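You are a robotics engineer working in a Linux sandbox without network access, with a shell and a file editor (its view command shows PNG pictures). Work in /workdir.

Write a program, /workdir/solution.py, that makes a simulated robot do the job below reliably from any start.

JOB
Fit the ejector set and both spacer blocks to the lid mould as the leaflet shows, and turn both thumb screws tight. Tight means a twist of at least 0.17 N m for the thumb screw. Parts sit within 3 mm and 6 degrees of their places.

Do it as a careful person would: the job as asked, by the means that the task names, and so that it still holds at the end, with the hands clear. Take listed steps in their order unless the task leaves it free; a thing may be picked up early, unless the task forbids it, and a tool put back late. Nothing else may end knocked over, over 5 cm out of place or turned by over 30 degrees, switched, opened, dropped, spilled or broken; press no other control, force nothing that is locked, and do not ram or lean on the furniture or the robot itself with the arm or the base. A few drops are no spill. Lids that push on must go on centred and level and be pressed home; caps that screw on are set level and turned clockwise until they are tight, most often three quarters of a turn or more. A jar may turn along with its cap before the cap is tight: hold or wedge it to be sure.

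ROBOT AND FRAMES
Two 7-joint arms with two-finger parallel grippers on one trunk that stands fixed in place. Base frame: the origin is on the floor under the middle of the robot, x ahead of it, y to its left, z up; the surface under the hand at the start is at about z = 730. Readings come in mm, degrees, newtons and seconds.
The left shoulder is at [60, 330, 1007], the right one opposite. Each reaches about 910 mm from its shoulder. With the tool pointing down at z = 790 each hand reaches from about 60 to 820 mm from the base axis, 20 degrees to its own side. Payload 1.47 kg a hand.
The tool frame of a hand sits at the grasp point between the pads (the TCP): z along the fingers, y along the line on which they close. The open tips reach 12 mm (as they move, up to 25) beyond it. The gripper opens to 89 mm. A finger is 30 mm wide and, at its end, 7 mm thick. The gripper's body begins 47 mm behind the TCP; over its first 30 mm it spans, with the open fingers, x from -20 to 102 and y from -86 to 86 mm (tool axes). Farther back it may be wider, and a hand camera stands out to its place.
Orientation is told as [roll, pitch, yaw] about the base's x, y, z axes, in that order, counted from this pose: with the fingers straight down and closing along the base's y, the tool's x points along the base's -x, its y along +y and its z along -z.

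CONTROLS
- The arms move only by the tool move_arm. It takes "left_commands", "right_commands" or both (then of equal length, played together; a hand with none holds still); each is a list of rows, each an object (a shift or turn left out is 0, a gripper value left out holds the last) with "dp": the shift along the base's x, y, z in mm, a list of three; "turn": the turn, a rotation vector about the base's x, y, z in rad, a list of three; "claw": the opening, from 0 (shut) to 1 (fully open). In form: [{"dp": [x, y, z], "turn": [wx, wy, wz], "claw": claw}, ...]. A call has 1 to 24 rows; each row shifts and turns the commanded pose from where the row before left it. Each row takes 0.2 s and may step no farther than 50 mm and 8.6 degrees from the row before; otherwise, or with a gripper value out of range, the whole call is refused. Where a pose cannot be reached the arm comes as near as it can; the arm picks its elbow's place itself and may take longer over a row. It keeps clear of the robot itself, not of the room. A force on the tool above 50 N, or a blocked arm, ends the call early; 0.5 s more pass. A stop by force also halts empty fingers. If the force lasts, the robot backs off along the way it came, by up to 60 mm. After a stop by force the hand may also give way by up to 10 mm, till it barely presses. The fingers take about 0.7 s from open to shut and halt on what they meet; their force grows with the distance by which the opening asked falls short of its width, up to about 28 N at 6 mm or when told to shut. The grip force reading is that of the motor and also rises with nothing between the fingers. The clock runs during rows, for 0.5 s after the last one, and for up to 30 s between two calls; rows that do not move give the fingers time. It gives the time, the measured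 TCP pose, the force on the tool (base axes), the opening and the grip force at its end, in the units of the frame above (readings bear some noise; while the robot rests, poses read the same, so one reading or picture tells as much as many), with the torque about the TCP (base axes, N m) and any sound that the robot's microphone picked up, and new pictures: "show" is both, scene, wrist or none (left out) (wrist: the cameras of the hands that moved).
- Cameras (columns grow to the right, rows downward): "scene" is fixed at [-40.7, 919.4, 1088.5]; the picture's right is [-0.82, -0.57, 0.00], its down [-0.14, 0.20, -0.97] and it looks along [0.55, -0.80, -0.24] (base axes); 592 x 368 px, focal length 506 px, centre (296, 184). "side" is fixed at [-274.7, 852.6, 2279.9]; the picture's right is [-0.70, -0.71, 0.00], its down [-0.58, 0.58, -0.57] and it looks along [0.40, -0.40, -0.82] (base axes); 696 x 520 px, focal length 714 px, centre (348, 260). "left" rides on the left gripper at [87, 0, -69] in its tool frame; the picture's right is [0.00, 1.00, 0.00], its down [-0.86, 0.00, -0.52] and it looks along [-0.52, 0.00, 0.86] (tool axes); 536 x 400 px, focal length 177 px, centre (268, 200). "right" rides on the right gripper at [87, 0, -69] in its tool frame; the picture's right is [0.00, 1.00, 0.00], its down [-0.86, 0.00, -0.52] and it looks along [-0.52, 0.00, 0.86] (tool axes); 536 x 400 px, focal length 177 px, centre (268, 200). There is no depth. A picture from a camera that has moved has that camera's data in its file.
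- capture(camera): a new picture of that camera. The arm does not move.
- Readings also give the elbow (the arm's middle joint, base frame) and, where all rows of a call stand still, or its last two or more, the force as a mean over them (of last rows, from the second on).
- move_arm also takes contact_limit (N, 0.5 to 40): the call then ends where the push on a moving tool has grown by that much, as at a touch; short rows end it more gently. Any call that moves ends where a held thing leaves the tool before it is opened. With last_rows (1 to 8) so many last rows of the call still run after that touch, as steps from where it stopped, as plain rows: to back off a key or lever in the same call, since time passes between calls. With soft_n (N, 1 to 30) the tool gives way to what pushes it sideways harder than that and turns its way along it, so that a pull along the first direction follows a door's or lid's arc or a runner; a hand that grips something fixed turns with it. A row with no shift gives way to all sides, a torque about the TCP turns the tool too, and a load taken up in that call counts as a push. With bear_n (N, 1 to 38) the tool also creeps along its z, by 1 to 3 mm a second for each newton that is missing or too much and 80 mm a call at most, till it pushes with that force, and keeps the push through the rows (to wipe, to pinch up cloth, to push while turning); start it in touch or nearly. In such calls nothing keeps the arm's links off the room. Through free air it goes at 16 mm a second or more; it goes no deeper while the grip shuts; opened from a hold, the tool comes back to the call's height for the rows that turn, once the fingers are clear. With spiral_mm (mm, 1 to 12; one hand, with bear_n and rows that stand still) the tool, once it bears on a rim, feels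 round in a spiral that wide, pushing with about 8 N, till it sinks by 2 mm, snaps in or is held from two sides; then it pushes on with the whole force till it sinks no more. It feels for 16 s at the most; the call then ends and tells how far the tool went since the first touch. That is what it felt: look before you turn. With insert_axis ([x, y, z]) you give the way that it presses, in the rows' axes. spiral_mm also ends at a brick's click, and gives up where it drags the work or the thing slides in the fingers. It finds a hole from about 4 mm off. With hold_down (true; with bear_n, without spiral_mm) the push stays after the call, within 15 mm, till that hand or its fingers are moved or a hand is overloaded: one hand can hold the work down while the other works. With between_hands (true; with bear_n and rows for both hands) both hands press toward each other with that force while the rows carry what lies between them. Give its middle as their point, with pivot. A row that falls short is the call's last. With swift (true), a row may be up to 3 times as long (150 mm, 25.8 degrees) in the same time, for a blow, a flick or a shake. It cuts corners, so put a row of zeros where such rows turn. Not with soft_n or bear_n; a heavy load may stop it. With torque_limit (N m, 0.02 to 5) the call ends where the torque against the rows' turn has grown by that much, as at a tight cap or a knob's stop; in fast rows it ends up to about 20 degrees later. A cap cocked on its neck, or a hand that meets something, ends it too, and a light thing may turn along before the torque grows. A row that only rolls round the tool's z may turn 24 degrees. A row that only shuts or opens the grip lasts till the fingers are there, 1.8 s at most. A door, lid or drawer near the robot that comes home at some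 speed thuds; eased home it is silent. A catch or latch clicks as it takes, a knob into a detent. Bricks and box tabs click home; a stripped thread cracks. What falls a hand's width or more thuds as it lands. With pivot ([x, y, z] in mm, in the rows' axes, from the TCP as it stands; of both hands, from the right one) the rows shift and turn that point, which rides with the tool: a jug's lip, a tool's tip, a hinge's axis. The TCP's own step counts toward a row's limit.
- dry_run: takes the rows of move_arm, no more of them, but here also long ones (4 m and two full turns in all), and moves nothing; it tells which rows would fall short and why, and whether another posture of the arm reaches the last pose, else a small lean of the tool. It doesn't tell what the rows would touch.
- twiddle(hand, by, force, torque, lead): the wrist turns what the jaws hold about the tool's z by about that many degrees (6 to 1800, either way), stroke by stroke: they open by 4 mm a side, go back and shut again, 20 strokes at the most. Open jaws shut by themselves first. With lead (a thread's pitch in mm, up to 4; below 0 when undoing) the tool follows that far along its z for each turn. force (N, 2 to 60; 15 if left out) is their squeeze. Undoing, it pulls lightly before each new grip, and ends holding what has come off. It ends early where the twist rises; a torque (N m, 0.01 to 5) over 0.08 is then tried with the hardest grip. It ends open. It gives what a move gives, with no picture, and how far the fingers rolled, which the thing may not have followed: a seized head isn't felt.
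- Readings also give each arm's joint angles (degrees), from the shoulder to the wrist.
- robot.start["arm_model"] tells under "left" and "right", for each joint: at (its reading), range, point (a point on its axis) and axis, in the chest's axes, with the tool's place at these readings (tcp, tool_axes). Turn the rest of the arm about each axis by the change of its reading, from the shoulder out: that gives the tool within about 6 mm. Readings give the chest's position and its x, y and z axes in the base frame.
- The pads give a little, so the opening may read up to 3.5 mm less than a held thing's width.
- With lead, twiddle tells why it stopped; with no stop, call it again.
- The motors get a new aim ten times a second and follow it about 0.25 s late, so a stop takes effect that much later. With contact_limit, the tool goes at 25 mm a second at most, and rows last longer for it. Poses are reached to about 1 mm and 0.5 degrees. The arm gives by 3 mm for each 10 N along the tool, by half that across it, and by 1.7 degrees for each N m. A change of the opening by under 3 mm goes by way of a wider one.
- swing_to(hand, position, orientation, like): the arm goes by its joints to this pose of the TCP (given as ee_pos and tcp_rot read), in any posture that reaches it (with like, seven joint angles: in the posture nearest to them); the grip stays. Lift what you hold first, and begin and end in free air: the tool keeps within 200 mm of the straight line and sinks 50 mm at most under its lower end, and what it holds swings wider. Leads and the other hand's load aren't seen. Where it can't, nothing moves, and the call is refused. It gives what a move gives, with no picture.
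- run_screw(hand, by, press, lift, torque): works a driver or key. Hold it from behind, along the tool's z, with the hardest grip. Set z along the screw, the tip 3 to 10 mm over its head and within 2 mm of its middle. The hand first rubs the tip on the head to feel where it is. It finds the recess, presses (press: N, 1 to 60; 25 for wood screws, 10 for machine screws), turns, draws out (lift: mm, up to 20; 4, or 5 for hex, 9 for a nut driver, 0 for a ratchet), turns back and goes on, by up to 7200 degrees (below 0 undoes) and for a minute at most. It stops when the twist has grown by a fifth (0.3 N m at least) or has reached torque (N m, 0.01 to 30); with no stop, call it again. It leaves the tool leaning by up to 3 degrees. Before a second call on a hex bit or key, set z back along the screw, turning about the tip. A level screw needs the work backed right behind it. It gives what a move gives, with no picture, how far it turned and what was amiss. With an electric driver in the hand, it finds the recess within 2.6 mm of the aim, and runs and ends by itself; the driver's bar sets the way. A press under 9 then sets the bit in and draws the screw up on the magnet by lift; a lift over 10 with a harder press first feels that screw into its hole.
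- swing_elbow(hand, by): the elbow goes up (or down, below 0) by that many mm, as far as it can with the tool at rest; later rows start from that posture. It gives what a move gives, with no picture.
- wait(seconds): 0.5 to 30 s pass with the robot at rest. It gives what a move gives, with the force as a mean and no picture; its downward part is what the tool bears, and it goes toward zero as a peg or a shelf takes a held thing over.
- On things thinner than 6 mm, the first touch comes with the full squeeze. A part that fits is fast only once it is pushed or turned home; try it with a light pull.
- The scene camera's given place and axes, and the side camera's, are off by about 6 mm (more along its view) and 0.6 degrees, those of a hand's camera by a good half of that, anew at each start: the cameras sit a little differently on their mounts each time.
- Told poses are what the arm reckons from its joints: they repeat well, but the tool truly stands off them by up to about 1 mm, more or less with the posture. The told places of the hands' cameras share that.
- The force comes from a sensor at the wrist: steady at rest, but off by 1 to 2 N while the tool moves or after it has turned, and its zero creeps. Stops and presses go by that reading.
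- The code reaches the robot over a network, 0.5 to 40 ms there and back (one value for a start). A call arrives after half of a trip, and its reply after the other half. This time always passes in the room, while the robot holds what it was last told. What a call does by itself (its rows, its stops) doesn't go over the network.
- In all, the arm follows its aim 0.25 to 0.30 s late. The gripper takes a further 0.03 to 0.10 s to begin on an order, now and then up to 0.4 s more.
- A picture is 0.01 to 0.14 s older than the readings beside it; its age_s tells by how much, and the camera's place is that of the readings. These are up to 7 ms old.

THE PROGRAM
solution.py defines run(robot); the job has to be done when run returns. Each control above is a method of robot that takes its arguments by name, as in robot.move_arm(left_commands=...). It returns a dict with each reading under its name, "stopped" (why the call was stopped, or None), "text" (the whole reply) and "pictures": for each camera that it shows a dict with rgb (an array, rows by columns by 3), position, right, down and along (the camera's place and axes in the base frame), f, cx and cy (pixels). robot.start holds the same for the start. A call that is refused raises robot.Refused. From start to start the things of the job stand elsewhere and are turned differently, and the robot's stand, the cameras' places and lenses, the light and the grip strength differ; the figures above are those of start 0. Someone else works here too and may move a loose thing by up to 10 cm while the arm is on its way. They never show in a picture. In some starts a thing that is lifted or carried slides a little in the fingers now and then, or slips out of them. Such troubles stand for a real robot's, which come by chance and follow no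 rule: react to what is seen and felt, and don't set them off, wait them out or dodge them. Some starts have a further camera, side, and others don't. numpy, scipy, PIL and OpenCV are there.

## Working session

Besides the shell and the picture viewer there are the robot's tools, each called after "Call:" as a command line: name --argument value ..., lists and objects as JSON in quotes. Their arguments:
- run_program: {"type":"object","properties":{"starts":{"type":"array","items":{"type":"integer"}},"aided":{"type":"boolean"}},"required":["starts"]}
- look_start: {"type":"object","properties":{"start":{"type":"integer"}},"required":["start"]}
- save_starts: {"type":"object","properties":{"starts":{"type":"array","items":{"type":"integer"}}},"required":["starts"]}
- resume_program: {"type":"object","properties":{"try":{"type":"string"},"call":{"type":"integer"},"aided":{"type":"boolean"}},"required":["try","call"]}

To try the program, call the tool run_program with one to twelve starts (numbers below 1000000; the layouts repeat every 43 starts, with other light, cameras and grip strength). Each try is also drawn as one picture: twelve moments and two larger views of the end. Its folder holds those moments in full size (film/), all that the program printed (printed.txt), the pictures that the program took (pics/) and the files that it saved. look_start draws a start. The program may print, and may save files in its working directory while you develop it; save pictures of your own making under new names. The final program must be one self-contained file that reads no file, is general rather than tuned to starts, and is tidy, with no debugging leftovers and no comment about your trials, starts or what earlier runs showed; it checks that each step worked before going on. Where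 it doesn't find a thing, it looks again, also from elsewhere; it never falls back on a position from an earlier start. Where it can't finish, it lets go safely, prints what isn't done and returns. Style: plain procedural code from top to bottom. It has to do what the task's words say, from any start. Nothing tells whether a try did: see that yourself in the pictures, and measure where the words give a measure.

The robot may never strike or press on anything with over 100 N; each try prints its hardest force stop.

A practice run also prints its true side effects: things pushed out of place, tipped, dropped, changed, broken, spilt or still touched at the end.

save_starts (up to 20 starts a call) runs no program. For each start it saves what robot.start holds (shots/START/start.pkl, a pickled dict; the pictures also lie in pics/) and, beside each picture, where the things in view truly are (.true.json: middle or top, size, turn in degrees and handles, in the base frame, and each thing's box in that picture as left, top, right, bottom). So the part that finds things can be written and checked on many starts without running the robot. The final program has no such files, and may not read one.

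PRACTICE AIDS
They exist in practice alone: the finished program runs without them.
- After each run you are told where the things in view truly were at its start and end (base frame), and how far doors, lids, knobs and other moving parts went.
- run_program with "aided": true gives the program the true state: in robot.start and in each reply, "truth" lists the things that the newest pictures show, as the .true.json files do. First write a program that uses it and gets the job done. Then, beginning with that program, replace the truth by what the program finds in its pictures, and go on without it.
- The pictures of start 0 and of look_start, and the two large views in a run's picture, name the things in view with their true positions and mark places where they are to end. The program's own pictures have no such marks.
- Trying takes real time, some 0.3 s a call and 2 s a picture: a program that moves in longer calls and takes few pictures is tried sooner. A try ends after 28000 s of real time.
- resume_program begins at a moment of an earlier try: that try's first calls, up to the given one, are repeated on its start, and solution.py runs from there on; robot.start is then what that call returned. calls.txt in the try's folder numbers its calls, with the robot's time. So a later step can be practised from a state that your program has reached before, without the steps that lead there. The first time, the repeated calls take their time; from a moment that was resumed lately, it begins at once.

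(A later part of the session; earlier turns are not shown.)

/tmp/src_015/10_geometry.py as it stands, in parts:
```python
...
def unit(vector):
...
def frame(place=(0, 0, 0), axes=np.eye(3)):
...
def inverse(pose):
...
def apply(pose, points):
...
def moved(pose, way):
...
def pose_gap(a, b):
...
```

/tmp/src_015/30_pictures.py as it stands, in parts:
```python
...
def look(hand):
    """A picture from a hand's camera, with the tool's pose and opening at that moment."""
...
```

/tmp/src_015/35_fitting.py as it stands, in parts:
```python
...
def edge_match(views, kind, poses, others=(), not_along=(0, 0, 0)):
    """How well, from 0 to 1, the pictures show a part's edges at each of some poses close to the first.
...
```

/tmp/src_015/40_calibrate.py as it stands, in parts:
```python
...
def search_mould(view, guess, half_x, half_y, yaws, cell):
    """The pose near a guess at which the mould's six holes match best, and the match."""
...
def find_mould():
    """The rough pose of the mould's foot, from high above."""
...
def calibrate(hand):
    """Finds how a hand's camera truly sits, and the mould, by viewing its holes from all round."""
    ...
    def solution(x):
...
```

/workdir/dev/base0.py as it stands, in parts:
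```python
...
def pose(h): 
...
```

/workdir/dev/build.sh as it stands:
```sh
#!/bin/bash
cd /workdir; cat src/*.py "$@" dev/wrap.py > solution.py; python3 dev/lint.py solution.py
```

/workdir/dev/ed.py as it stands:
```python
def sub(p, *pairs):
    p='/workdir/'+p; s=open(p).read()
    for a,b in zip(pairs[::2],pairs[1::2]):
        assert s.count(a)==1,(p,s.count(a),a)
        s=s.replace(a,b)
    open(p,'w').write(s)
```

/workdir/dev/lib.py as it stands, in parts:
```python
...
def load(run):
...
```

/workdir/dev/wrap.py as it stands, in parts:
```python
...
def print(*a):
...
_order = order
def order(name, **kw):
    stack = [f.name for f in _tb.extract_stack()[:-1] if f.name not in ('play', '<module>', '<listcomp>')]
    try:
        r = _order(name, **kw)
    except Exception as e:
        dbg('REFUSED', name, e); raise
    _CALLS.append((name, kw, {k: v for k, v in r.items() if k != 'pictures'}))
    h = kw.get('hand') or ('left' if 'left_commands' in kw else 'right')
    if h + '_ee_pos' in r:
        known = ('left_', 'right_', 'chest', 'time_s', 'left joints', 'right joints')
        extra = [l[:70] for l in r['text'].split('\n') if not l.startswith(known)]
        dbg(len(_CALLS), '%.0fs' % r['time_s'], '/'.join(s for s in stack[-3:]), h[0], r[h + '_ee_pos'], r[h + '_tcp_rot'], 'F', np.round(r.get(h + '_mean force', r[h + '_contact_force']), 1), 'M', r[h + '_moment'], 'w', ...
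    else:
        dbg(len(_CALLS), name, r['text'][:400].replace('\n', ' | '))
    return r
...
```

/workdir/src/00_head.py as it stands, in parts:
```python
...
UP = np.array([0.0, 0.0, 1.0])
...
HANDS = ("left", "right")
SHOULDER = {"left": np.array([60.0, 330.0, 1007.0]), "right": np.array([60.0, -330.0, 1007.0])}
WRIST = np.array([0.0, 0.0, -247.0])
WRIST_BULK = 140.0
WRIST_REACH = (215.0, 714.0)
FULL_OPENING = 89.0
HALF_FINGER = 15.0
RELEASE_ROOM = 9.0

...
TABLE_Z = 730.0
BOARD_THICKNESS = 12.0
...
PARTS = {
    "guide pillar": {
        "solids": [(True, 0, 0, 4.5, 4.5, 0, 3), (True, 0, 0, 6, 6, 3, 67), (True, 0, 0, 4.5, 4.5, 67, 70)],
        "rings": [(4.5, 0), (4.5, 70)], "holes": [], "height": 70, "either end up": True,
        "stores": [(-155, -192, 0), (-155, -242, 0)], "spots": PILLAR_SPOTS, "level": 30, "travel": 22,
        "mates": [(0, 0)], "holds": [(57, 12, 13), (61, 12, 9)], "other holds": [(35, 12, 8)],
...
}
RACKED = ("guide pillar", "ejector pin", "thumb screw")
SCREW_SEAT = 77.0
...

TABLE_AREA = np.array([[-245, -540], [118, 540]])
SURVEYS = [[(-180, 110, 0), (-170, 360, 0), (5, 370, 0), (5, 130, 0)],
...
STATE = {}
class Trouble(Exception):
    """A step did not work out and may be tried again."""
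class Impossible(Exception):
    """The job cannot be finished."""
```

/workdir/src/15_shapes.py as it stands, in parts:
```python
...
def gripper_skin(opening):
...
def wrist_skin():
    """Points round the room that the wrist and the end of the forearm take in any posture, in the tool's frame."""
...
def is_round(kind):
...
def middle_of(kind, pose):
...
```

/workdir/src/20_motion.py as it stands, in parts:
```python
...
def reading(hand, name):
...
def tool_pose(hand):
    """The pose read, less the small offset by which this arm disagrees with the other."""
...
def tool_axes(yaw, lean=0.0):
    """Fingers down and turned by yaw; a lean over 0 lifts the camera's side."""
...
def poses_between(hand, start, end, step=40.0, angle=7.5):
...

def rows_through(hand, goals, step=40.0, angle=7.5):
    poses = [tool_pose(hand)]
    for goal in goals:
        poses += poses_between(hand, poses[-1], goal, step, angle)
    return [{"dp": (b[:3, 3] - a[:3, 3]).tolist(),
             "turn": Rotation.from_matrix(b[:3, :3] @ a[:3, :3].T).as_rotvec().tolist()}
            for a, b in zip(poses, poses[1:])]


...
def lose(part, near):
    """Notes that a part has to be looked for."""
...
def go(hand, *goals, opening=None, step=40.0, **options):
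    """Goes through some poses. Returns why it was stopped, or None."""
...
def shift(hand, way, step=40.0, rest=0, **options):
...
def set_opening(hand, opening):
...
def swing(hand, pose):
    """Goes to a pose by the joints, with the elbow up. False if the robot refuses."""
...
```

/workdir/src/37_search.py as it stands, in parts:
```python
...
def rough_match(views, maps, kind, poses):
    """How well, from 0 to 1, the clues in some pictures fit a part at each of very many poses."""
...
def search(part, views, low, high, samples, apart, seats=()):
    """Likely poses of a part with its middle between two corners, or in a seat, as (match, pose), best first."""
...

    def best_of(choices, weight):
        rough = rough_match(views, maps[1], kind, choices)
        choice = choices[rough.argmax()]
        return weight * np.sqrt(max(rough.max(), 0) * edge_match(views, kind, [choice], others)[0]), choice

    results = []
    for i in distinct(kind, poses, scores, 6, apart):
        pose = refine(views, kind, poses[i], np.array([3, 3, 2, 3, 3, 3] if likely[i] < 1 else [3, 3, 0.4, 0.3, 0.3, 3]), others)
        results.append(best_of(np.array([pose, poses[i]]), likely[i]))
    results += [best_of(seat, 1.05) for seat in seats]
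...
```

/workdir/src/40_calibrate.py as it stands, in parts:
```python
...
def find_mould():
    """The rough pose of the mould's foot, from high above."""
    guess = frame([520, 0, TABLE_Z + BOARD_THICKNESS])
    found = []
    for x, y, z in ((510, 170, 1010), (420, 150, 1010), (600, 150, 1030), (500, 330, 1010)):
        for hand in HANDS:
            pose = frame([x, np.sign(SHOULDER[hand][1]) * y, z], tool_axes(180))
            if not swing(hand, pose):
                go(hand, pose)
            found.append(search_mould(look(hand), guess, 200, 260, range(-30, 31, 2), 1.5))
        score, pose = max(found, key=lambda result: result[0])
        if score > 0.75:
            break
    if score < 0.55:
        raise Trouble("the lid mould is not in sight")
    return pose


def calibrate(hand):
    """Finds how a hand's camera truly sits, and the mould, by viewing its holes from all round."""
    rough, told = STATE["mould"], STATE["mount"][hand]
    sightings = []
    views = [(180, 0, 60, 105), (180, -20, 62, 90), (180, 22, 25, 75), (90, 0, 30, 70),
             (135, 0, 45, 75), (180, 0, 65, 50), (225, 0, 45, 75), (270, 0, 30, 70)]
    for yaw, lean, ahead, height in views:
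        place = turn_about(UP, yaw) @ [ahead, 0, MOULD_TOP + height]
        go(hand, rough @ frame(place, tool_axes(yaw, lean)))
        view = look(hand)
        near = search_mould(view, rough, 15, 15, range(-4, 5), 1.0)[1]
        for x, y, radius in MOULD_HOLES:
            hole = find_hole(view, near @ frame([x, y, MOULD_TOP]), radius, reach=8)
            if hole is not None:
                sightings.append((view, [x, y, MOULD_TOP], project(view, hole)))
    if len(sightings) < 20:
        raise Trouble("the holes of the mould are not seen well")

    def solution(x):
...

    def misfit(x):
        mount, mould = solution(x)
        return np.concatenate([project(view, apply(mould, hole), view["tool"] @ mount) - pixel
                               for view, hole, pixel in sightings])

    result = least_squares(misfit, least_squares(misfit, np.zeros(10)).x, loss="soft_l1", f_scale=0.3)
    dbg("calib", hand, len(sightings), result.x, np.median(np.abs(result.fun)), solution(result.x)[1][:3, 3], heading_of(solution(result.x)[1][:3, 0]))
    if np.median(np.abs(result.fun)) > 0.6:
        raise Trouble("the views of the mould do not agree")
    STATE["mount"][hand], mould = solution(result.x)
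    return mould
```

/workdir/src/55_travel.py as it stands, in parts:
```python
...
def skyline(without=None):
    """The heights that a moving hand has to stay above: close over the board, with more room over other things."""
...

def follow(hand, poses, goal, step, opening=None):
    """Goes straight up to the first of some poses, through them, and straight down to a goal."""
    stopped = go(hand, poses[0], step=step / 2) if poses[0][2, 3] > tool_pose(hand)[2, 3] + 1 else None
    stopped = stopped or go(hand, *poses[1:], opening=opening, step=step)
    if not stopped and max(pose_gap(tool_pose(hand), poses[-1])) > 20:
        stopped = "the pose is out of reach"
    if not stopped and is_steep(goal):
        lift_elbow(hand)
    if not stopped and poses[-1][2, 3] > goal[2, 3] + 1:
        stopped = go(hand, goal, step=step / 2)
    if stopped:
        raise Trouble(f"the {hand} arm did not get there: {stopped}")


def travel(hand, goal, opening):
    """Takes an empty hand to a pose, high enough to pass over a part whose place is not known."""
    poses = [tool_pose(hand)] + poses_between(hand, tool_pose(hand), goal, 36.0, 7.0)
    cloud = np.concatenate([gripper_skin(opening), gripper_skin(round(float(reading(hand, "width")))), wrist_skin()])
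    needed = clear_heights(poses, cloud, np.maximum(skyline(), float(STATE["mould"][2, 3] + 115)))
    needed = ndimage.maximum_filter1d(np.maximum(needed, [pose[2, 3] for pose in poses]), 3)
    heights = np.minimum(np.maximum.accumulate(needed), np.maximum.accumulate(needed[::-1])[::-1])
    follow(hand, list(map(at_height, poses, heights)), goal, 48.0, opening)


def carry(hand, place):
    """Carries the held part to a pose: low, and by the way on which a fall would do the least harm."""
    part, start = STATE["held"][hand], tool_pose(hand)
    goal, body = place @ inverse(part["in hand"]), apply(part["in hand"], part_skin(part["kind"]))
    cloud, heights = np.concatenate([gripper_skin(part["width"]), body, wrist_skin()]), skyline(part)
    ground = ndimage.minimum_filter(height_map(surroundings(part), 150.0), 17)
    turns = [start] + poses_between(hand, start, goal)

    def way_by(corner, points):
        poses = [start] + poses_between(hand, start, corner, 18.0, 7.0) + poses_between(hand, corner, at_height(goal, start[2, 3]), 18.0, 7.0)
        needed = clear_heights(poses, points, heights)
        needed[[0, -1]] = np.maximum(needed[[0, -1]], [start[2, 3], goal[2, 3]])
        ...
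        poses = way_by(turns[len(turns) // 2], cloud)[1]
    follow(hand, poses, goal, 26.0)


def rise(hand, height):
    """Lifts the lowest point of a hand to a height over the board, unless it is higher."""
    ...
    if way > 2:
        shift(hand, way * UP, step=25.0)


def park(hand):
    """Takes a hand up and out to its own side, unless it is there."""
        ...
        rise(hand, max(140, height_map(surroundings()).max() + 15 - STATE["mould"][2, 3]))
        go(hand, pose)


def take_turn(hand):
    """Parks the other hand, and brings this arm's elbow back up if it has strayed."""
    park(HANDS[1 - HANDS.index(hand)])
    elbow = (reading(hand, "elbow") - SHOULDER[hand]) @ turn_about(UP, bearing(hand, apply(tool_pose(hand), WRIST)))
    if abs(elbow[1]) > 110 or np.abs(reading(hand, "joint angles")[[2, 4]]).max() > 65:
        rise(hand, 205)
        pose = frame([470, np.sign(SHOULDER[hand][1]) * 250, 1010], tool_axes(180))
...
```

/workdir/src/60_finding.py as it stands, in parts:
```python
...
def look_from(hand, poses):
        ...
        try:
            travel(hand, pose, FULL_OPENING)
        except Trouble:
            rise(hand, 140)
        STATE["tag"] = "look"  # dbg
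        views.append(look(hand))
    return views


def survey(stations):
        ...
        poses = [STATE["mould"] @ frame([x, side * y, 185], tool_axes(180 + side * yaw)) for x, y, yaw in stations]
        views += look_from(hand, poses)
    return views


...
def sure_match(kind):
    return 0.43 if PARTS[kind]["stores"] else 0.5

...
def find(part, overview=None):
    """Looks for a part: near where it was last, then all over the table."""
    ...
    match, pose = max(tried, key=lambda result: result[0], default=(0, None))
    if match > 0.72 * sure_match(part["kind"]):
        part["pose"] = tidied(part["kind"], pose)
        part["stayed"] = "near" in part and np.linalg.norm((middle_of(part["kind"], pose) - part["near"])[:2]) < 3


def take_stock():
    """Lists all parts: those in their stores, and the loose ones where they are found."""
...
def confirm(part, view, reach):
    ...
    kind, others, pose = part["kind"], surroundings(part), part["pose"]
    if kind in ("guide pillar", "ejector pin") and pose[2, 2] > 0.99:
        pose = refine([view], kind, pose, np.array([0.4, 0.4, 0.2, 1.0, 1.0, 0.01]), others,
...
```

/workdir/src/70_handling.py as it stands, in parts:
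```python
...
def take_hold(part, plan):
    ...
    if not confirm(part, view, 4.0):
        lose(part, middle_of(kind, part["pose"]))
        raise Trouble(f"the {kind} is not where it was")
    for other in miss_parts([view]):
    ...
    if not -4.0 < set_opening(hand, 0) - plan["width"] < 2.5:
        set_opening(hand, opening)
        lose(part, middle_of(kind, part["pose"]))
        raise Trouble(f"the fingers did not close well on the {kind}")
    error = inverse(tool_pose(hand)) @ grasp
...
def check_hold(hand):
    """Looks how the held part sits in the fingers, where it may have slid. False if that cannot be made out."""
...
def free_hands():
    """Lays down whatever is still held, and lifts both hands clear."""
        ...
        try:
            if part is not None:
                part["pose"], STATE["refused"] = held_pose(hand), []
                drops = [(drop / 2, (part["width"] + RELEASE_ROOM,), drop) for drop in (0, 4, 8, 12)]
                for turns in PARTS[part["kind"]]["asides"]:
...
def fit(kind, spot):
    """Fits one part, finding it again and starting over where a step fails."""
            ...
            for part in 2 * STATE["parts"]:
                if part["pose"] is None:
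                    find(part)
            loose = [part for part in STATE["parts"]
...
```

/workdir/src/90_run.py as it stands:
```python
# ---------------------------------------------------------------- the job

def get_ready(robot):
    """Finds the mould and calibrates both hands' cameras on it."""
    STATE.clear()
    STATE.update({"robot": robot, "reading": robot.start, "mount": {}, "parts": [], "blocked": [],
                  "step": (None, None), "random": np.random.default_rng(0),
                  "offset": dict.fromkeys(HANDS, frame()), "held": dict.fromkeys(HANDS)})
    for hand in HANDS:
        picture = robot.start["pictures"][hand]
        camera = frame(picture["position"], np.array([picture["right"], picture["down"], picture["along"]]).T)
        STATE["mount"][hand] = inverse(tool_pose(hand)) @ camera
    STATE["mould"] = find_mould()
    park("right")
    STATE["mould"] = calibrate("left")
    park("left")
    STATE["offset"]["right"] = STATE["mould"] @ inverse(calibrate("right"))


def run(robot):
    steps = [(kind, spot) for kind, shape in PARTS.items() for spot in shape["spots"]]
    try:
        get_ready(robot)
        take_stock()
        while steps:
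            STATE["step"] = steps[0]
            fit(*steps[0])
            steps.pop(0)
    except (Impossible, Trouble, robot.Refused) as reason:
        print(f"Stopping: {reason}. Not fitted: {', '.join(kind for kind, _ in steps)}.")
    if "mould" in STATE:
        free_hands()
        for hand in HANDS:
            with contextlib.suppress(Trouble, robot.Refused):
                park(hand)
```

```bash
cd /workdir && cp -r src /tmp/src_017 && cat > /tmp/e1.py <<'E'
exec(open('/workdir/dev/ed.py').read())
sub('src/00_head.py', 'WRIST_REACH = (215.0, 714.0)\n', 'WRIST_REACH = (215.0, 714.0)\nEASY_REACH = 695.0\nFULL_REACH = 717.0\n')
sub('src/20_motion.py',
'''def rows_through(hand, goals, step=40.0, angle=7.5):
    poses = [tool_pose(hand)]
    for goal in goals:
        poses += poses_between(hand, poses[-1], goal, step, angle)
''','''def drawn_in(hand, pose, reach):
    """A pose, shifted level toward the shoulder as far as it takes to keep the wrist within a reach."""
    outward = apply(pose, WRIST) - SHOULDER[hand]
    excess = np.linalg.norm(outward[:2]) - np.sqrt(reach ** 2 - outward[2] ** 2)
    return moved(pose, -max(excess, 0) * unit(outward * [1, 1, 0]))


def rows_through(hand, goals, step=40.0, angle=7.5):
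    """Rows that lead through some poses without stretching the arm out."""
    poses = [tool_pose(hand)]
    for goal in goals:
        poses += [drawn_in(hand, pose, FULL_REACH) for pose in poses_between(hand, poses[-1], goal, step, angle)]
''')
sub('src/37_search.py',
'''        choice = choices[rough.argmax()]
        return weight * np.sqrt(max(rough.max(), 0) * edge_match(views, kind, [choice], others)[0]), choice
''','''        choice = choices[rough.argmax()]
        match = weight * match_at(choice)
        if kind in RODS and abs(choice[2, 2]) < 0.8:
            # Unlike the edge of a table or of a shadow, a lying rod does not go on beyond its ends.
            match -= 0.7 * (max(match_at(choice @ frame(end * PARTS[kind]["height"] * UP)) for end in (1, -1)) - 0.15)
        return match, choice
''',
'''    def best_of(choices, weight):
        rough = rough_match(views, maps[1], kind, choices)
        choice = choices[rough.argmax()]
''','''    def match_at(pose):
        rough = rough_match(views, maps[1], kind, pose[None])[0]
        return np.sqrt(max(rough, 0) * edge_match(views, kind, [pose], others)[0])

    def best_of(choices, weight):
        choice = choices[rough_match(views, maps[1], kind, choices).argmax()]
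''')
sub('src/00_head.py','RACKED = (','RODS = ("guide pillar", "ejector pin")\nRACKED = (')
sub('src/40_calibrate.py',
'''    guess = frame([520, 0, TABLE_Z + BOARD_THICKNESS])
    found = []
''','''    found = []
''',
'''search_mould(look(hand), guess, 200, 260''','''search_mould(look(hand), frame(WORK_AREA_MIDDLE), 200, 260''',
'''        go(hand, rough @ frame(place, tool_axes(yaw, lean)))
        view = look(hand)
''','''        pose = drawn_in(hand, rough @ frame(place, tool_axes(yaw, lean)), EASY_REACH)
        if go(hand, pose) or pose_gap(tool_pose(hand), pose)[0] > 20:
            raise Trouble(f"the {hand} hand did not get over the mould")
        view = look(hand)
''',
'''    if np.median(np.abs(result.fun)) > 0.6:
''','''    if np.median(np.abs(result.fun)) > 0.6 or (np.array(pose_gap(solution(result.x)[0], told)) > (20, 3)).any():
''')
sub('src/00_head.py','''TABLE_AREA = ''','''WORK_AREA_MIDDLE = (520, 0, TABLE_Z + BOARD_THICKNESS)
TABLE_AREA = ''')
sub('src/55_travel.py',
'''def follow(hand, poses, goal, step, opening=None):''','''def follow(hand, poses, goal, step, **options):''',
'''go(hand, *poses[1:], opening=opening, step=step)''','''go(hand, *poses[1:], step=step, **options)''',
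'''    if not stopped and max(pose_gap(tool_pose(hand), poses[-1])) > 20:''','''    if not stopped and max(pose_gap(tool_pose(hand), drawn_in(hand, poses[-1], FULL_REACH))) > 20:''',
'''goal, 48.0, opening)''','''goal, 48.0, opening=opening)''',
'''    cloud, heights = np.concatenate([gripper_skin(part["width"]), body, wrist_skin()]), skyline(part)
''','''    cloud = np.concatenate([gripper_skin(part["width"]), body, wrist_skin()])
    may_swing = not is_round(part["kind"])
    heights = skyline(part) + 8 * may_swing
''',
'''    follow(hand, poses, goal, 26.0)
''','''    follow(hand, poses, goal, 26.0, **({"contact_limit": 8} if may_swing else {}))
''',
'''        shift(hand, way * UP, step=25.0)
''','''        go(hand, moved(tool_pose(hand), way * UP), step=25.0)
''',
'''        go(hand, pose)


def take_turn''','''        go(hand, pose)
    if pose_gap(tool_pose(hand), pose)[0] > 20:
        rise(hand, 205)
        swing(hand, pose)
    if pose_gap(tool_pose(hand), pose)[0] > 20:
        raise Trouble(f"the {hand} arm does not get out of the way")


def take_turn''',
'''    if abs(elbow[1]) > 110 or np.abs(reading(hand, "joint angles")[[2, 4]]).max() > 65:
''','''    joints = reading(hand, "joint angles")
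    if abs(elbow[1]) > 110 or np.abs(joints[[2, 4]]).max() > 65 or joints[3] < J4MIN:
''')
sub('src/60_finding.py',
'''            travel(hand, pose, FULL_OPENING)
        except Trouble:
            rise(hand, 140)
''','''            travel(hand, pose, FULL_OPENING)
        except Trouble:
            rise(hand, 140)
            take_turn(hand)
''',
'''        views += look_from(hand, poses)
''','''        views += look_from(hand, [drawn_in(hand, pose, EASY_REACH) for pose in poses])
''',
'''    if kind in ("guide pillar", "ejector pin") and pose''','''    if kind in RODS and pose''',
'''(middle_of(part["kind"], pose) - part["near"])[:2]) < 3
''','''(middle_of(part["kind"], pose) - part["near"])[:2]) < 3
    else:
        part["misses"] = part.get("misses", 0) + 1
''')
sub('src/70_handling.py',
'''        lose(part, middle_of(kind, part["pose"]))
        raise Trouble(f"the fingers met something''','''        STATE["blocked"].append((hand, grasp))
        lose(part, middle_of(kind, part["pose"]))
        raise Trouble(f"the fingers met something''',
'''        set_opening(hand, opening)
        lose(''','''        set_opening(hand, opening)
        STATE["blocked"].append((hand, grasp))
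        lose(''',
'''            if part is not None:
                part["pose"], STATE["refused"]''','''            if part is not None:
                check_hold(hand)
                part["pose"], STATE["refused"]''',
'''                if part["pose"] is None:
                    find(part)''','''                if part["pose"] is None and (part["kind"] == kind or part.get("misses", 0) < 2):
                    find(part)''')
E
python3 /tmp/e1.py; python3 - <<'E'
import pickle,glob,numpy as np
from scipy.spatial.transform import Rotation as R
rows=[]
for f in ['017_start36','016_start20','012_start36']:
    C=pickle.load(open(f'/workdir/runs/{f}/log.pkl','rb'))['calls']
    for n,kw,r in C[:700]:
        if 'left_ee_pos' not in r: continue
        for h,s in (('left',1),('right',-1)):
            A=R.from_euler('xyz',r[h+'_tcp_rot'],degrees=True).as_matrix()@np.diag([-1,1,-1])
            d=np.linalg.norm(np.array(r[h+'_ee_pos'])-247*A[:,2]-[60,330*s,1007])
            rows.append((d,r[h+'_joint angles'][3]))
    del C
rows=np.array(rows)
for lo in list(range(660,700,10))+list(range(700,730,2)):
    m=(rows[:,0]>=lo)&(rows[:,0]<lo+2)
    if m.any(): print(lo,m.sum(),rows[m,1].min(),rows[m,1].max())
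E
```

```text
660 29 72.4 74.3
670 19 66.8 69.7
680 13 60.3 65.3
690 11 58.9 60.5
700 111 -4.6 54.4
702 98 -4.5 52.8
704 98 -4.6 51.5
706 22 -2.9 49.8
708 5 46.6 47.8
710 14 44.9 46.7
712 5 42.4 43.9
714 4 40.3 41.6
716 10 20.3 39.8
718 5 36.5 37.5
720 19 16.6 28.9
722 126 19.2 30.7
724 21 19.0 28.9
```

```bash
cd /workdir && cat > /tmp/e2.py <<'E'
exec(open('/workdir/dev/ed.py').read())
sub('src/55_travel.py','J4MIN','33','''brings this arm's elbow back up if it has strayed''','''brings this arm's elbow back up if it has strayed or is stretched out''')
sub('src/37_search.py','for end in (1, -1)) - 0.15)','for end in (1, -1)) - 0.13)')
open('/workdir/src/90_run.py','w').write('''# ---------------------------------------------------------------- the job

def start_state(robot):
    STATE.clear()
    STATE.update({"robot": robot, "reading": robot.start, "mould": frame(WORK_AREA_MIDDLE), "mount": {},
                  "parts": [], "blocked": [], "step": (None, None), "random": np.random.default_rng(0),
                  "offset": dict.fromkeys(HANDS, frame()), "held": dict.fromkeys(HANDS)})
    for hand in HANDS:
        picture = robot.start["pictures"][hand]
        camera = frame(picture["position"], np.array([picture["right"], picture["down"], picture["along"]]).T)
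        STATE["mount"][hand] = inverse(tool_pose(hand)) @ camera


def get_ready():
    """Finds the mould and calibrates both hands' cameras on it, until the two agree where it is."""
    for _ in range(3):
        try:
            STATE["mould"] = find_mould()
            park("right")
            STATE["mould"] = calibrate("left")
            park("left")
            seen = calibrate("right")
            distance, angle = pose_gap(seen, STATE["mould"])
            if distance > 6 or angle > 2:
                raise Trouble("the two hands do not agree where the mould is")
            STATE["offset"]["right"] = STATE["mould"] @ inverse(seen)
            return
        except Trouble as trouble:
            print(f"{trouble}; trying again")
            for hand in HANDS:
                park(hand)
    raise Impossible("the lid mould could not be located")


def run(robot):
    steps = [(kind, spot) for kind, shape in PARTS.items() for spot in shape["spots"]]
    start_state(robot)
    try:
        get_ready()
        take_stock()
        while steps:
            STATE["step"] = steps[0]
            fit(*steps[0])
            steps.pop(0)
    except (Impossible, Trouble, robot.Refused) as reason:
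        print(f"Stopping: {reason}. Not fitted: {', '.join(kind for kind, _ in steps)}.")
    with contextlib.suppress(Trouble, robot.Refused):
        free_hands()
    for hand in HANDS:
        with contextlib.suppress(Trouble, robot.Refused):
            park(hand)
''')
sub('dev/wrap.py','''    try:
        r = _order(name, **kw)
''','''    if len(_CALLS) > 1400: raise RuntimeError('call cap')
    try:
        r = _order(name, **kw)
''')
E
python3 /tmp/e2.py && dev/build.sh && python3 dev/tclose.py guide_pillar ejector_pin | python3 -c "
import sys,re
for l in sys.stdin:
    w=l.split();a=[float(x) for x in re.search(r'\[([^\]]*)\]',l).group(1).split()];z=float(w[-1]);m=float(w[2])
    print(w[0],w[1],m,'%.2f'%(m-.7*(max(a[1:3])-.13) if abs(z)<.8 else m),w[3],z,end=' | ')
"; grep -h "^calib" runs/01[1-7]*/log.txt | awk '{print $2,$3}' | sort | uniq -c | tr '\n' ' '
```

```text
guide 0 0.25 0.18 017_start35:20 0.0 | guide 0 0.28 0.27 015_start18:10 -0.4 | guide 0 0.28 0.18 017_start35:14 0.0 | guide 0 0.3 0.31 015_start18:11 0.0 | guide 0 0.33 0.36 017_start35:87 0.0 | guide 0 0.33 0.18 015_start18:14 0.0 | guide 0 0.34 0.21 014_start20:10 0.0 | guide 0 0.34 0.21 014_start20:11 0.0 | guide 0 0.34 0.30 017_start35:13 0.0 | guide 0 0.36 0.17 017_start35:30 0.0 | guide 0 0.37 0.24 017_start35:41 0.0 | guide 0 0.37 0.25 017_start35:24 0.0 | guide 0 0.38 0.25 017_start35:56 -0.0 | guide 0 0.38 0.34 017_start35:21 0.0 | guide 0 0.4 0.37 014_start20:13 0.0 | guide 0 0.4 0.24 015_start18:13 0.0 | guide 0 0.41 0.26 017_start35:35 0.0 | guide 0 0.42 0.24 017_start35:31 -0.0 | guide 0 0.42 0.20 017_start35:55 0.0 | guide 0 0.45 0.28 017_start35:65 0.0 | guide 1 0.35 0.41 017_start35:34 0.0 | guide 1 0.37 0.42 017_start35:9 0.0 | guide 1 0.37 0.44 017_start35:23 0.0 | guide 1 0.37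 0.41 017_start35:38 0.0 | guide 1 0.41 0.38 014_start20:9 -0.7 | guide 1 0.42 0.48 015_start18:9 0.0 | guide 1 0.43 0.46 015_start39:9 0.0 | guide 1 0.45 0.45 015_start25:9 1.0 | guide 1 0.46 0.52 017_start32:9 0.0 | guide 1 0.47 0.52 015_start39:11 -0.0 | guide 1 0.49 0.49 015_start23:11 1.0 | guide 1 0.51 0.56 013_start13:9 0.0 | guide 1 0.54 0.54 017_start40:9 1.0 | guide 1 0.54 0.60 014_start7:9 0.0 | guide 1 0.55 0.59 015_start22:9 0.0 | guide 1 0.55 0.55 013_start28:9 1.0 | guide 1 0.55 0.55 017_start42:9 1.0 | guide 1 0.57 0.57 017_start34:9 1.0 | guide 1 0.57 0.57 015_start23:13 1.0 | guide 1 0.57 0.57 017_start32:11 1.0 | guide 1 0.59 0.63 013_start28:11 -0.0 | guide 1 0.6 0.60 013_start11:9 1.0 | guide 1 0.61 0.61 013_start15:9 1.0 | guide 1 0.62 0.62 017_start42:11 1.0 | guide 1 0.63 0.63 017_start31:9 1.0 | eject 0 0.26 0.18 013_start12:110 0.0 | eject 0 0.26 0.30 013_start12:69 0.0 | eject 0 0.26 0.23 013_start12:26 0.0 | eject 0 0.27 0.20 013_start12:88 0.0 | eject 0 0.27 0.24 013_start12:68 0.0 | eject 0 0.28 0.22 013_start12:27 0.1 | eject 0 0.28 0.21 013_start28:23 0.0 | eject 0 0.28 0.22 013_start12:25 0.0 | eject 0 0.28 0.18 013_start12:23 0.0 | eject 0 0.29 0.26 013_start12:35 0.0 | eject 0 0.29 0.34 013_start28:30 0.3 | eject 0 0.29 0.26 013_start12:78 0.0 | eject 0 0.32 0.24 013_start12:89 0.3 | eject 0 0.38 0.25 013_start28:25 0.0 | eject 0 0.38 0.30 013_start12:46 -0.4 | eject 0 0.42 0.30 013_start12:17 0.0 | eject 0 0.42 0.36 013_start12:22 0.0 | eject 0 0.42 0.34 013_start12:21 0.0 | eject 0 0.43 0.35 013_start12:36 0.0 | eject 0 0.43 0.32 013_start28:26 0.0 | eject 0 0.44 0.31 013_start28:27 0.0 | eject 0 0.44 0.32 013_start12:30 0.0 | eject 0 0.44 0.33 013_start12:19 0.0 | eject 0 0.45 0.37 013_start12:18 0.0 | eject 0 0.46 0.33 013_start12:41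 0.0 | eject 0 0.46 0.34 013_start12:65 0.0 | eject 1 0.41 0.45 015_start22:15 0.0 | eject 1 0.44 0.51 015_start19:25 0.0 | eject 1 0.45 0.45 013_start28:21 1.0 | eject 1 0.45 0.51 017_start31:15 0.0 | eject 1 0.46 0.52 015_start19:23 0.0 | eject 1 0.47 0.47 013_start28:22 1.0 | eject 1 0.47 0.54 017_start40:13 0.0 | eject 1 0.48 0.56 013_start15:17 0.0 | eject 1 0.48 0.56 015_start39:15 0.0 | eject 1 0.49 0.57 017_start34:17 0.0 | eject 1 0.49 0.53 015_start22:24 0.0 | eject 1 0.49 0.55 015_start25:15 0.0 | eject 1 0.49 0.57 015_start19:29 0.0 | eject 1 0.49 0.57 017_start31:17 0.0 | eject 1 0.5 0.59 015_start19:27 0.0 | eject 1 0.5 0.58 017_start34:19 0.0 | eject 1 0.5 0.55 017_start32:17 0.0 | eject 1 0.5 0.58 017_start33:11 0.0 | eject 1 0.5 0.54 017_start32:15 -0.3 | eject 1 0.5 0.57 015_start25:13 0.0 | eject 1 0.51 0.59 015_start25:11 0.0 | eject 1 0.51 0.56 015_start22:36 0.0 | eject 1 0.51 0.59 013_start15:18 0.0 | eject 1 0.51 0.50 015_start39:17 0.0 | eject 1 0.51 0.58 013_start28:15 0.0 | eject 1 0.52 0.59 013_start15:15 0.0 | eject 1 0.52 0.58 017_start33:15 0.0 | eject 1 0.52 0.60 015_start22:32 0.0 | eject 1 0.53 0.58 013_start28:19 0.0 | eject 1 0.53 0.59 015_start22:26 0.0 | eject 1 0.53 0.61 015_start22:34 0.0 | eject 1 0.53 0.59 015_start22:30 0.0 | eject 1 0.54 0.62 015_start19:39 0.0 | eject 1 0.54 0.61 013_start28:17 0.0 | eject 1 0.54 0.60 017_start33:13 0.0 | eject 1 0.55 0.61 015_start18:19 0.0 | eject 1 0.55 0.64 015_start19:37 0.0 | eject 1 0.56 0.63 013_start15:22 0.0 | eject 1 0.56 0.64 016_start9:11 0.0 | eject 1 0.56 0.63 013_start15:20 0.0 | eject 1 0.56 0.61 017_start34:21 0.0 |       2 left 43       2 left 44       7 left 45       6 left 46      14 left 47      22 left 48       1 right 44       3 right 45       5 right 46      11 right 47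      33 right 48 
```

```bash
cd /workdir && cat > /tmp/e3.py <<'E'
exec(open('/workdir/dev/ed.py').read())
sub('src/60_finding.py','''    return 0.43 if PARTS[kind]["stores"] else 0.5''','''    return 0.4 if kind in RODS else 0.43 if PARTS[kind]["stores"] else 0.5''','0.72 * sure_match','0.75 * sure_match')
E
python3 /tmp/e3.py && dev/build.sh && grep -c INJECT solution.py
```

```text
0
```

Call:
run_program --starts '[36,79,63,84,45,71,59,82]' --aided true

```text
start 36: the program ran to its end; ended at 1061 s after 488 calls; force stops 0; side effects: none; picture: runs/018_start36/film.png
truly, at the start (base frame, mm): pin plate middle [698.0, 225.0, 756.0], turned -90.0 degrees; back plate middle [698.0, -315.0, 756.0], turned -90.0 degrees; guide pillar middle [493.0, -237.0, 777.0], turned -90.0 degrees; spring sleeve middle [414.0, 313.0, 740.0], turned 123.0 degrees; spacer block middle [507.0, 383.0, 766.0], turned -10.0 degrees; guide pillar middle [493.0, -287.0, 777.0], turned -90.0 degrees; spring sleeve middle [452.0, 92.0, 752.0], turned -63.0 degrees; spacer block middle [610.0, -308.0, 766.0], turned -92.0 degrees; ejector pin middle [493.0, 294.0, 778.0], turned -90.0 degrees; ejector pin middle [493.0, 248.0, 778.0], turned -90.0 degrees; ejector pin middle [493.0, 202.0, 778.0], turned -90.0 degrees; ejector pin middle [493.0, 156.0, 778.0], turned -90.0 degrees; thumb screw middle [493.0, -339.0, 768.0], turned -90.0 degrees; thumb screw middle [493.0, -393.0, 768.0], turned -90.0 degrees; lid mould middle [648.0, -45.0, 774.0], turned -90.0 degrees; mould kit board middle [608.0, -45.0, 748.0], turned -90.0 degrees
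truly, at the end (base frame, mm): pin plate middle [648.0, -44.0, 819.0], turned -91.0 degrees; back plate middle [648.0, -44.0, 829.0], turned -91.0 degrees; guide pillar middle [649.0, 34.0, 807.0], turned -91.0 degrees; spring sleeve middle [647.0, -122.0, 804.0], turned 90.0 degrees; spacer block middle [586.0, -45.0, 818.0], turned -90.0 degrees; guide pillar middle [647.0, -122.0, 807.0], turned -83.0 degrees; spring sleeve middle [648.0, 34.0, 804.0], turned -57.0 degrees; spacer block middle [710.0, -45.0, 818.0], turned -90.0 degrees; ejector pin middle [623.0, 4.0, 788.0], turned -106.0 degrees; ejector pin middle [622.0, -92.0, 788.0], turned -75.0 degrees; ejector pin middle [675.0, 3.0, 788.0], turned -91.0 degrees; ejector pin middle [674.0, -93.0, 788.0], turned -85.0 degrees; thumb screw middle [649.0, -6.0, 838.0], turned 65.0 degrees; thumb screw middle [647.0, -82.0, 838.0], turned 61.0 degrees; reject base with a missing corner middle [320.0, 660.0, 861.0], turned 98.0 degrees; ribbed case lid middle [170.0, 690.0, 864.0], turned -7.0 degrees

start 79: the program ran to its end; ended at 1070 s after 485 calls; force stops 0; side effects: none; picture: runs/018_start79/film.png
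truly, at the start (base frame, mm): pin plate middle [698.0, 225.0, 756.0], turned -90.0 degrees; back plate middle [698.0, -315.0, 756.0], turned -90.0 degrees; guide pillar middle [493.0, -237.0, 777.0], turned -90.0 degrees; spring sleeve middle [414.0, 313.0, 740.0], turned 123.0 degrees; spacer block middle [507.0, 383.0, 766.0], turned -10.0 degrees; guide pillar middle [493.0, -287.0, 777.0], turned -90.0 degrees; spring sleeve middle [452.0, 92.0, 752.0], turned -63.0 degrees; spacer block middle [610.0, -308.0, 766.0], turned -92.0 degrees; ejector pin middle [493.0, 294.0, 778.0], turned -90.0 degrees; ejector pin middle [493.0, 248.0, 778.0], turned -90.0 degrees; ejector pin middle [493.0, 202.0, 778.0], turned -90.0 degrees; ejector pin middle [493.0, 156.0, 778.0], turned -90.0 degrees; thumb screw middle [493.0, -339.0, 768.0], turned -90.0 degrees; thumb screw middle [493.0, -393.0, 768.0], turned -90.0 degrees; lid mould middle [648.0, -45.0, 774.0], turned -90.0 degrees; mould kit board middle [608.0, -45.0, 748.0], turned -90.0 degrees
truly, at the end (base frame, mm): pin plate middle [648.0, -45.0, 819.0], turned -91.0 degrees; back plate middle [648.0, -45.0, 829.0], turned -91.0 degrees; guide pillar middle [648.0, 33.0, 807.0], turned -90.0 degrees; spring sleeve middle [648.0, -123.0, 804.0], turned 97.0 degrees; spacer block middle [586.0, -45.0, 818.0], turned -90.0 degrees; guide pillar middle [648.0, -123.0, 807.0], turned -90.0 degrees; spring sleeve middle [648.0, 34.0, 804.0], turned -64.0 degrees; spacer block middle [710.0, -45.0, 818.0], turned -90.0 degrees; ejector pin middle [623.0, 3.0, 788.0], turned -93.0 degrees; ejector pin middle [622.0, -93.0, 788.0], turned -90.0 degrees; ejector pin middle [675.0, 3.0, 788.0], turned -90.0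 degrees; ejector pin middle [674.0, -93.0, 788.0], turned -91.0 degrees; thumb screw middle [649.0, -7.0, 838.0], turned 66.0 degrees; thumb screw middle [648.0, -83.0, 838.0], turned 58.0 degrees

start 63: the program ran to its end; ended at 1082 s after 490 calls; force stops 0; side effects: none; picture: runs/018_start63/film.png
truly, at the start (base frame, mm): pin plate middle [698.0, 225.0, 756.0], turned -90.0 degrees; back plate middle [698.0, -315.0, 756.0], turned -90.0 degrees; guide pillar middle [493.0, -237.0, 777.0], turned -90.0 degrees; spring sleeve middle [447.0, -260.0, 752.0], turned -150.0 degrees; spacer block middle [506.0, 363.0, 766.0], turned -159.0 degrees; guide pillar middle [493.0, -287.0, 777.0], turned -90.0 degrees; spring sleeve middle [567.0, 158.0, 752.0], turned 137.0 degrees; spacer block middle [480.0, -60.0, 766.0], turned -94.0 degrees; ejector pin middle [493.0, 294.0, 778.0], turned -90.0 degrees; ejector pin middle [493.0, 248.0, 778.0], turned -90.0 degrees; ejector pin middle [493.0, 202.0, 778.0], turned -90.0 degrees; ejector pin middle [493.0, 156.0, 778.0], turned -90.0 degrees; thumb screw middle [493.0, -339.0, 768.0], turned -90.0 degrees; thumb screw middle [493.0, -393.0, 768.0], turned -90.0 degrees; lid mould middle [648.0, -45.0, 774.0], turned -90.0 degrees; mould kit board middle [608.0, -45.0, 748.0], turned -90.0 degrees
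truly, at the end (base frame, mm): pin plate middle [648.0, -46.0, 819.0], turned -91.0 degrees; back plate middle [648.0, -46.0, 829.0], turned -91.0 degrees; guide pillar middle [649.0, 33.0, 807.0], turned -93.0 degrees; spring sleeve middle [648.0, -123.0, 804.0], turned -158.0 degrees; spacer block middle [586.0, -45.0, 818.0], turned 90.0 degrees; guide pillar middle [647.0, -123.0, 807.0], turned -92.0 degrees; spring sleeve middle [649.0, 33.0, 804.0], turned 134.0 degrees; spacer block middle [710.0, -45.0, 818.0], turned -90.0 degrees; ejector pin middle [623.0, 3.0, 788.0], turned -93.0 degrees; ejector pin middle [621.0, -93.0, 788.0], turned -76.0 degrees; ejector pin middle [674.0, -93.0, 788.0], turned -91.0 degrees; thumb screw middle [649.0, -8.0, 838.0], turned 64.0 degrees; thumb screw middle [647.0, -84.0, 838.0], turned 62.0 degrees; reject base with a missing corner middle [320.0, 660.0, 861.0], turned 98.0 degrees; ribbed case lid middle [170.0, 690.0, 864.0], turned -7.0 degrees

start 84: the program ran to its end; ended at 1068 s after 497 calls; force stops 0; side effects: none; picture: runs/018_start84/film.png
truly, at the start (base frame, mm): pin plate middle [498.0, 325.0, 756.0], turned -90.0 degrees; back plate middle [498.0, -215.0, 756.0], turned -90.0 degrees; guide pillar middle [293.0, -137.0, 777.0], turned -90.0 degrees; spring sleeve middle [223.0, 32.0, 740.0], turned -97.0 degrees; spacer block middle [226.0, 414.0, 754.0], turned -90.0 degrees; guide pillar middle [293.0, -187.0, 777.0], turned -90.0 degrees; spring sleeve middle [333.0, 9.0, 752.0], turned 28.0 degrees; spacer block middle [350.0, -286.0, 766.0], turned 85.0 degrees; ejector pin middle [293.0, 394.0, 778.0], turned -90.0 degrees; ejector pin middle [293.0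, 348.0, 778.0], turned -90.0 degrees; ejector pin middle [293.0, 302.0, 778.0], turned -90.0 degrees; ejector pin middle [293.0, 256.0, 778.0], turned -90.0 degrees; thumb screw middle [293.0, -239.0, 768.0], turned -90.0 degrees; thumb screw middle [293.0, -293.0, 768.0], turned -90.0 degrees; lid mould middle [448.0, 55.0, 774.0], turned -90.0 degrees; mould kit board middle [408.0, 55.0, 748.0], turned -90.0 degrees
truly, at the end (base frame, mm): pin plate middle [448.0, 54.0, 819.0], turned -90.0 degrees; back plate middle [448.0, 54.0, 829.0], turned -90.0 degrees; guide pillar middle [448.0, 132.0, 807.0], turned -81.0 degrees; spring sleeve middle [448.0, -24.0, 804.0], turned -94.0 degrees; spacer block middle [386.0, 56.0, 818.0], turned -90.0 degrees; guide pillar middle [448.0, -24.0, 807.0], turned -89.0 degrees; spring sleeve middle [448.0, 133.0, 804.0], turned 27.0 degrees; spacer block middle [510.0, 55.0, 818.0], turned 90.0 degrees; ejector pin middle [422.0, 103.0, 788.0], turned -98.0 degrees; ejector pin middle [423.0, 7.0, 788.0], turned -92.0 degrees; ejector pin middle [474.0, 103.0, 788.0], turned -88.0 degrees; ejector pin middle [474.0, 7.0, 788.0], turned -90.0 degrees; thumb screw middle [448.0, 92.0, 838.0], turned 64.0 degrees; thumb screw middle [448.0, 16.0, 838.0], turned 59.0 degrees; reject base with a missing corner middle [120.0, 760.0, 861.0], turned 98.0 degrees

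start 45: the program ran to its end; ended at 1083 s after 496 calls; force stops 0; side effects: none; picture: runs/018_start45/film.png
truly, at the start (base frame, mm): pin plate middle [498.0, 275.0, 756.0], turned -90.0 degrees; back plate middle [498.0, -265.0, 756.0], turned -90.0 degrees; guide pillar middle [293.0, -187.0, 777.0], turned -90.0 degrees; spring sleeve middle [240.0, 352.0, 752.0], turned -113.0 degrees; spacer block middle [388.0, 275.0, 766.0], turned -92.0 degrees; guide pillar middle [293.0, -237.0, 777.0], turned -90.0 degrees; spring sleeve middle [258.0, -76.0, 752.0], turned 21.0 degrees; spacer block middle [419.0, -370.0, 766.0], turned 85.0 degrees; ejector pin middle [293.0, 344.0, 778.0], turned -90.0 degrees; ejector pin middle [293.0, 298.0, 778.0], turned -90.0 degrees; ejector pin middle [293.0, 252.0, 778.0], turned -90.0 degrees; ejector pin middle [293.0, 206.0, 778.0], turned -90.0 degrees; thumb screw middle [293.0, -289.0, 768.0], turned -90.0 degrees; thumb screw middle [293.0, -343.0, 768.0], turned -90.0 degrees; lid mould middle [448.0, 5.0, 774.0], turned -90.0 degrees; mould kit board middle [408.0, 5.0, 748.0], turned -90.0 degrees
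truly, at the end (base frame, mm): pin plate middle [448.0, 4.0, 819.0], turned -91.0 degrees; back plate middle [448.0, 4.0, 829.0], turned -91.0 degrees; guide pillar middle [449.0, 83.0, 807.0], turned -90.0 degrees; spring sleeve middle [448.0, -73.0, 804.0], turned -122.0 degrees; spacer block middle [510.0, 5.0, 818.0], turned -90.0 degrees; guide pillar middle [447.0, -73.0, 807.0], turned -92.0 degrees; spring sleeve middle [449.0, 83.0, 804.0], turned 23.0 degrees; spacer block middle [387.0, 6.0, 818.0], turned 90.0 degrees; ejector pin middle [423.0, 53.0, 788.0], turned -84.0 degrees; ejector pin middle [422.0, -43.0, 788.0], turned -89.0 degrees; ejector pin middle [475.0, 53.0, 788.0], turned -89.0 degrees; ejector pin middle [473.0, -43.0, 788.0], turned -93.0 degrees; thumb screw middle [449.0, 42.0, 838.0], turned 47.0 degrees; thumb screw middle [447.0, -34.0, 838.0], turned 61.0 degrees; reject base with a missing corner middle [120.0, 710.0, 861.0], turned 98.0 degrees

start 71: the program ran to its end; ended at 1054 s after 495 calls; force stops 0; side effects: none; picture: runs/018_start71/film.png
truly, at the start (base frame, mm): pin plate middle [598.0, 275.0, 756.0], turned -90.0 degrees; back plate middle [598.0, -265.0, 756.0], turned -90.0 degrees; guide pillar middle [393.0, -187.0, 777.0], turned -90.0 degrees; spring sleeve middle [406.0, 21.0, 752.0], turned 11.0 degrees; spacer block middle [347.0, 77.0, 766.0], turned -99.0 degrees; guide pillar middle [393.0, -237.0, 777.0], turned -90.0 degrees; spring sleeve middle [444.0, 185.0, 752.0], turned -103.0 degrees; spacer block middle [418.0, -448.0, 764.0], turned -159.0 degrees; ejector pin middle [393.0, 344.0, 778.0], turned -90.0 degrees; ejector pin middle [393.0, 298.0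, 778.0], turned -90.0 degrees; ejector pin middle [393.0, 252.0, 778.0], turned -90.0 degrees; ejector pin middle [393.0, 206.0, 778.0], turned -90.0 degrees; thumb screw middle [393.0, -289.0, 768.0], turned -90.0 degrees; thumb screw middle [393.0, -343.0, 768.0], turned -90.0 degrees; lid mould middle [548.0, 5.0, 774.0], turned -90.0 degrees; mould kit board middle [508.0, 5.0, 748.0], turned -90.0 degrees
truly, at the end (base frame, mm): pin plate middle [547.0, 5.0, 819.0], turned -90.0 degrees; back plate middle [547.0, 6.0, 829.0], turned -90.0 degrees; guide pillar middle [548.0, 84.0, 807.0], turned -75.0 degrees; spring sleeve middle [548.0, -73.0, 804.0], turned 9.0 degrees; spacer block middle [610.0, 5.0, 818.0], turned -90.0 degrees; guide pillar middle [548.0, -73.0, 807.0], turned -88.0 degrees; spring sleeve middle [548.0, 84.0, 804.0], turned -109.0 degrees; spacer block middle [486.0, 5.0, 818.0], turned -90.0 degrees; ejector pin middle [522.0, 53.0, 788.0], turned -82.0 degrees; ejector pin middle [522.0, -43.0, 788.0], turned -88.0 degrees; ejector pin middle [574.0, 54.0, 788.0], turned -86.0 degrees; ejector pin middle [574.0, -43.0, 788.0], turned -89.0 degrees; thumb screw middle [547.0, 43.0, 838.0], turned 71.0 degrees; thumb screw middle [547.0, -33.0, 838.0], turned 58.0 degrees; reject base with a missing corner middle [220.0, 710.0, 861.0], turned 98.0 degrees; ribbed case lid middle [70.0, 740.0, 864.0], turned -7.0 degrees

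start 59: the program ran to its end; ended at 1104 s after 514 calls; force stops 0; side effects: none; picture: runs/018_start59/film.png
truly, at the start (base frame, mm): pin plate middle [548.0, 275.0, 756.0], turned -90.0 degrees; back plate middle [548.0, -265.0, 756.0], turned -90.0 degrees; guide pillar middle [343.0, -187.0, 777.0], turned -90.0 degrees; spring sleeve middle [385.0, -49.0, 752.0], turned -74.0 degrees; spacer block middle [402.0, 156.0, 766.0], turned -4.0 degrees; guide pillar middle [343.0, -237.0, 777.0], turned -90.0 degrees; spring sleeve middle [600.0, -34.0, 752.0], turned -172.0 degrees; spacer block middle [411.0, -142.0, 766.0], turned 180.0 degrees; ejector pin middle [343.0, 344.0, 778.0], turned -90.0 degrees; ejector pin middle [343.0, 298.0, 778.0], turned -90.0 degrees; ejector pin middle [343.0, 252.0, 778.0], turned -90.0 degrees; ejector pin middle [343.0, 206.0, 778.0], turned -90.0 degrees; thumb screw middle [343.0, -289.0, 768.0], turned -90.0 degrees; thumb screw middle [343.0, -343.0, 768.0], turned -90.0 degrees; lid mould middle [498.0, 5.0, 774.0], turned -90.0 degrees; mould kit board middle [458.0, 5.0, 748.0], turned -90.0 degrees
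truly, at the end (base frame, mm): pin plate middle [498.0, 5.0, 819.0], turned -90.0 degrees; back plate middle [497.0, 5.0, 829.0], turned -90.0 degrees; guide pillar middle [498.0, 84.0, 807.0], turned -90.0 degrees; spring sleeve middle [498.0, -73.0, 804.0], turned -72.0 degrees; spacer block middle [437.0, 5.0, 818.0], turned -90.0 degrees; guide pillar middle [498.0, -73.0, 807.0], turned -87.0 degrees; spring sleeve middle [499.0, 84.0, 804.0], turned 136.0 degrees; spacer block middle [560.0, 6.0, 818.0], turned -90.0 degrees; ejector pin middle [472.0, 53.0, 788.0], turned -92.0 degrees; ejector pin middle [472.0, -43.0, 788.0], turned -97.0 degrees; ejector pin middle [524.0, 53.0, 788.0], turned -91.0 degrees; ejector pin middle [524.0, -43.0, 788.0], turned -97.0 degrees; thumb screw middle [498.0, 43.0, 838.0], turned 64.0 degrees; thumb screw middle [498.0, -33.0, 838.0], turned 68.0 degrees; reject base with a missing corner middle [170.0, 710.0, 861.0], turned 98.0 degrees
the thumb screw left the fingers; trying again

start 82: the program ran to its end; ended at 1066 s after 495 calls; force stops 0; side effects: none; picture: runs/018_start82/film.png
truly, at the start (base frame, mm): pin plate middle [548.0, 175.0, 756.0], turned -90.0 degrees; back plate middle [548.0, -365.0, 756.0], turned -90.0 degrees; guide pillar middle [343.0, -287.0, 777.0], turned -90.0 degrees; spring sleeve middle [324.0, -245.0, 752.0], turned 83.0 degrees; spacer block middle [435.0, 317.0, 766.0], turned -10.0 degrees; guide pillar middle [343.0, -337.0, 777.0], turned -90.0 degrees; spring sleeve middle [594.0, 50.0, 752.0], turned -82.0 degrees; spacer block middle [458.0, -386.0, 766.0], turned 107.0 degrees; ejector pin middle [343.0, 244.0, 778.0], turned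 -90.0 degrees; ejector pin middle [343.0, 198.0, 778.0], turned -90.0 degrees; ejector pin middle [343.0, 152.0, 778.0], turned -90.0 degrees; ejector pin middle [343.0, 106.0, 778.0], turned -90.0 degrees; thumb screw middle [343.0, -389.0, 768.0], turned -90.0 degrees; thumb screw middle [343.0, -443.0, 768.0], turned -90.0 degrees; lid mould middle [498.0, -95.0, 774.0], turned -90.0 degrees; mould kit board middle [458.0, -95.0, 748.0], turned -90.0 degrees
truly, at the end (base frame, mm): pin plate middle [497.0, -95.0, 819.0], turned -90.0 degrees; back plate middle [497.0, -95.0, 829.0], turned -90.0 degrees; guide pillar middle [497.0, -17.0, 807.0], turned -87.0 degrees; spring sleeve middle [498.0, -173.0, 804.0], turned 86.0 degrees; spacer block middle [436.0, -94.0, 818.0], turned -90.0 degrees; guide pillar middle [498.0, -173.0, 807.0], turned -89.0 degrees; spring sleeve middle [498.0, -17.0, 804.0], turned -88.0 degrees; spacer block middle [560.0, -95.0, 818.0], turned 90.0 degrees; ejector pin middle [471.0, -47.0, 788.0], turned -85.0 degrees; ejector pin middle [472.0, -143.0, 788.0], turned -92.0 degrees; ejector pin middle [524.0, -47.0, 788.0], turned -90.0 degrees; ejector pin middle [523.0, -143.0, 788.0], turned -92.0 degrees; thumb screw middle [497.0, -57.0, 838.0], turned -38.0 degrees; thumb screw middle [497.0, -133.0, 838.0], turned 56.0 degrees; open cardboard box middle [482.0, 807.0, 930.0], turned 0.0 degrees
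```

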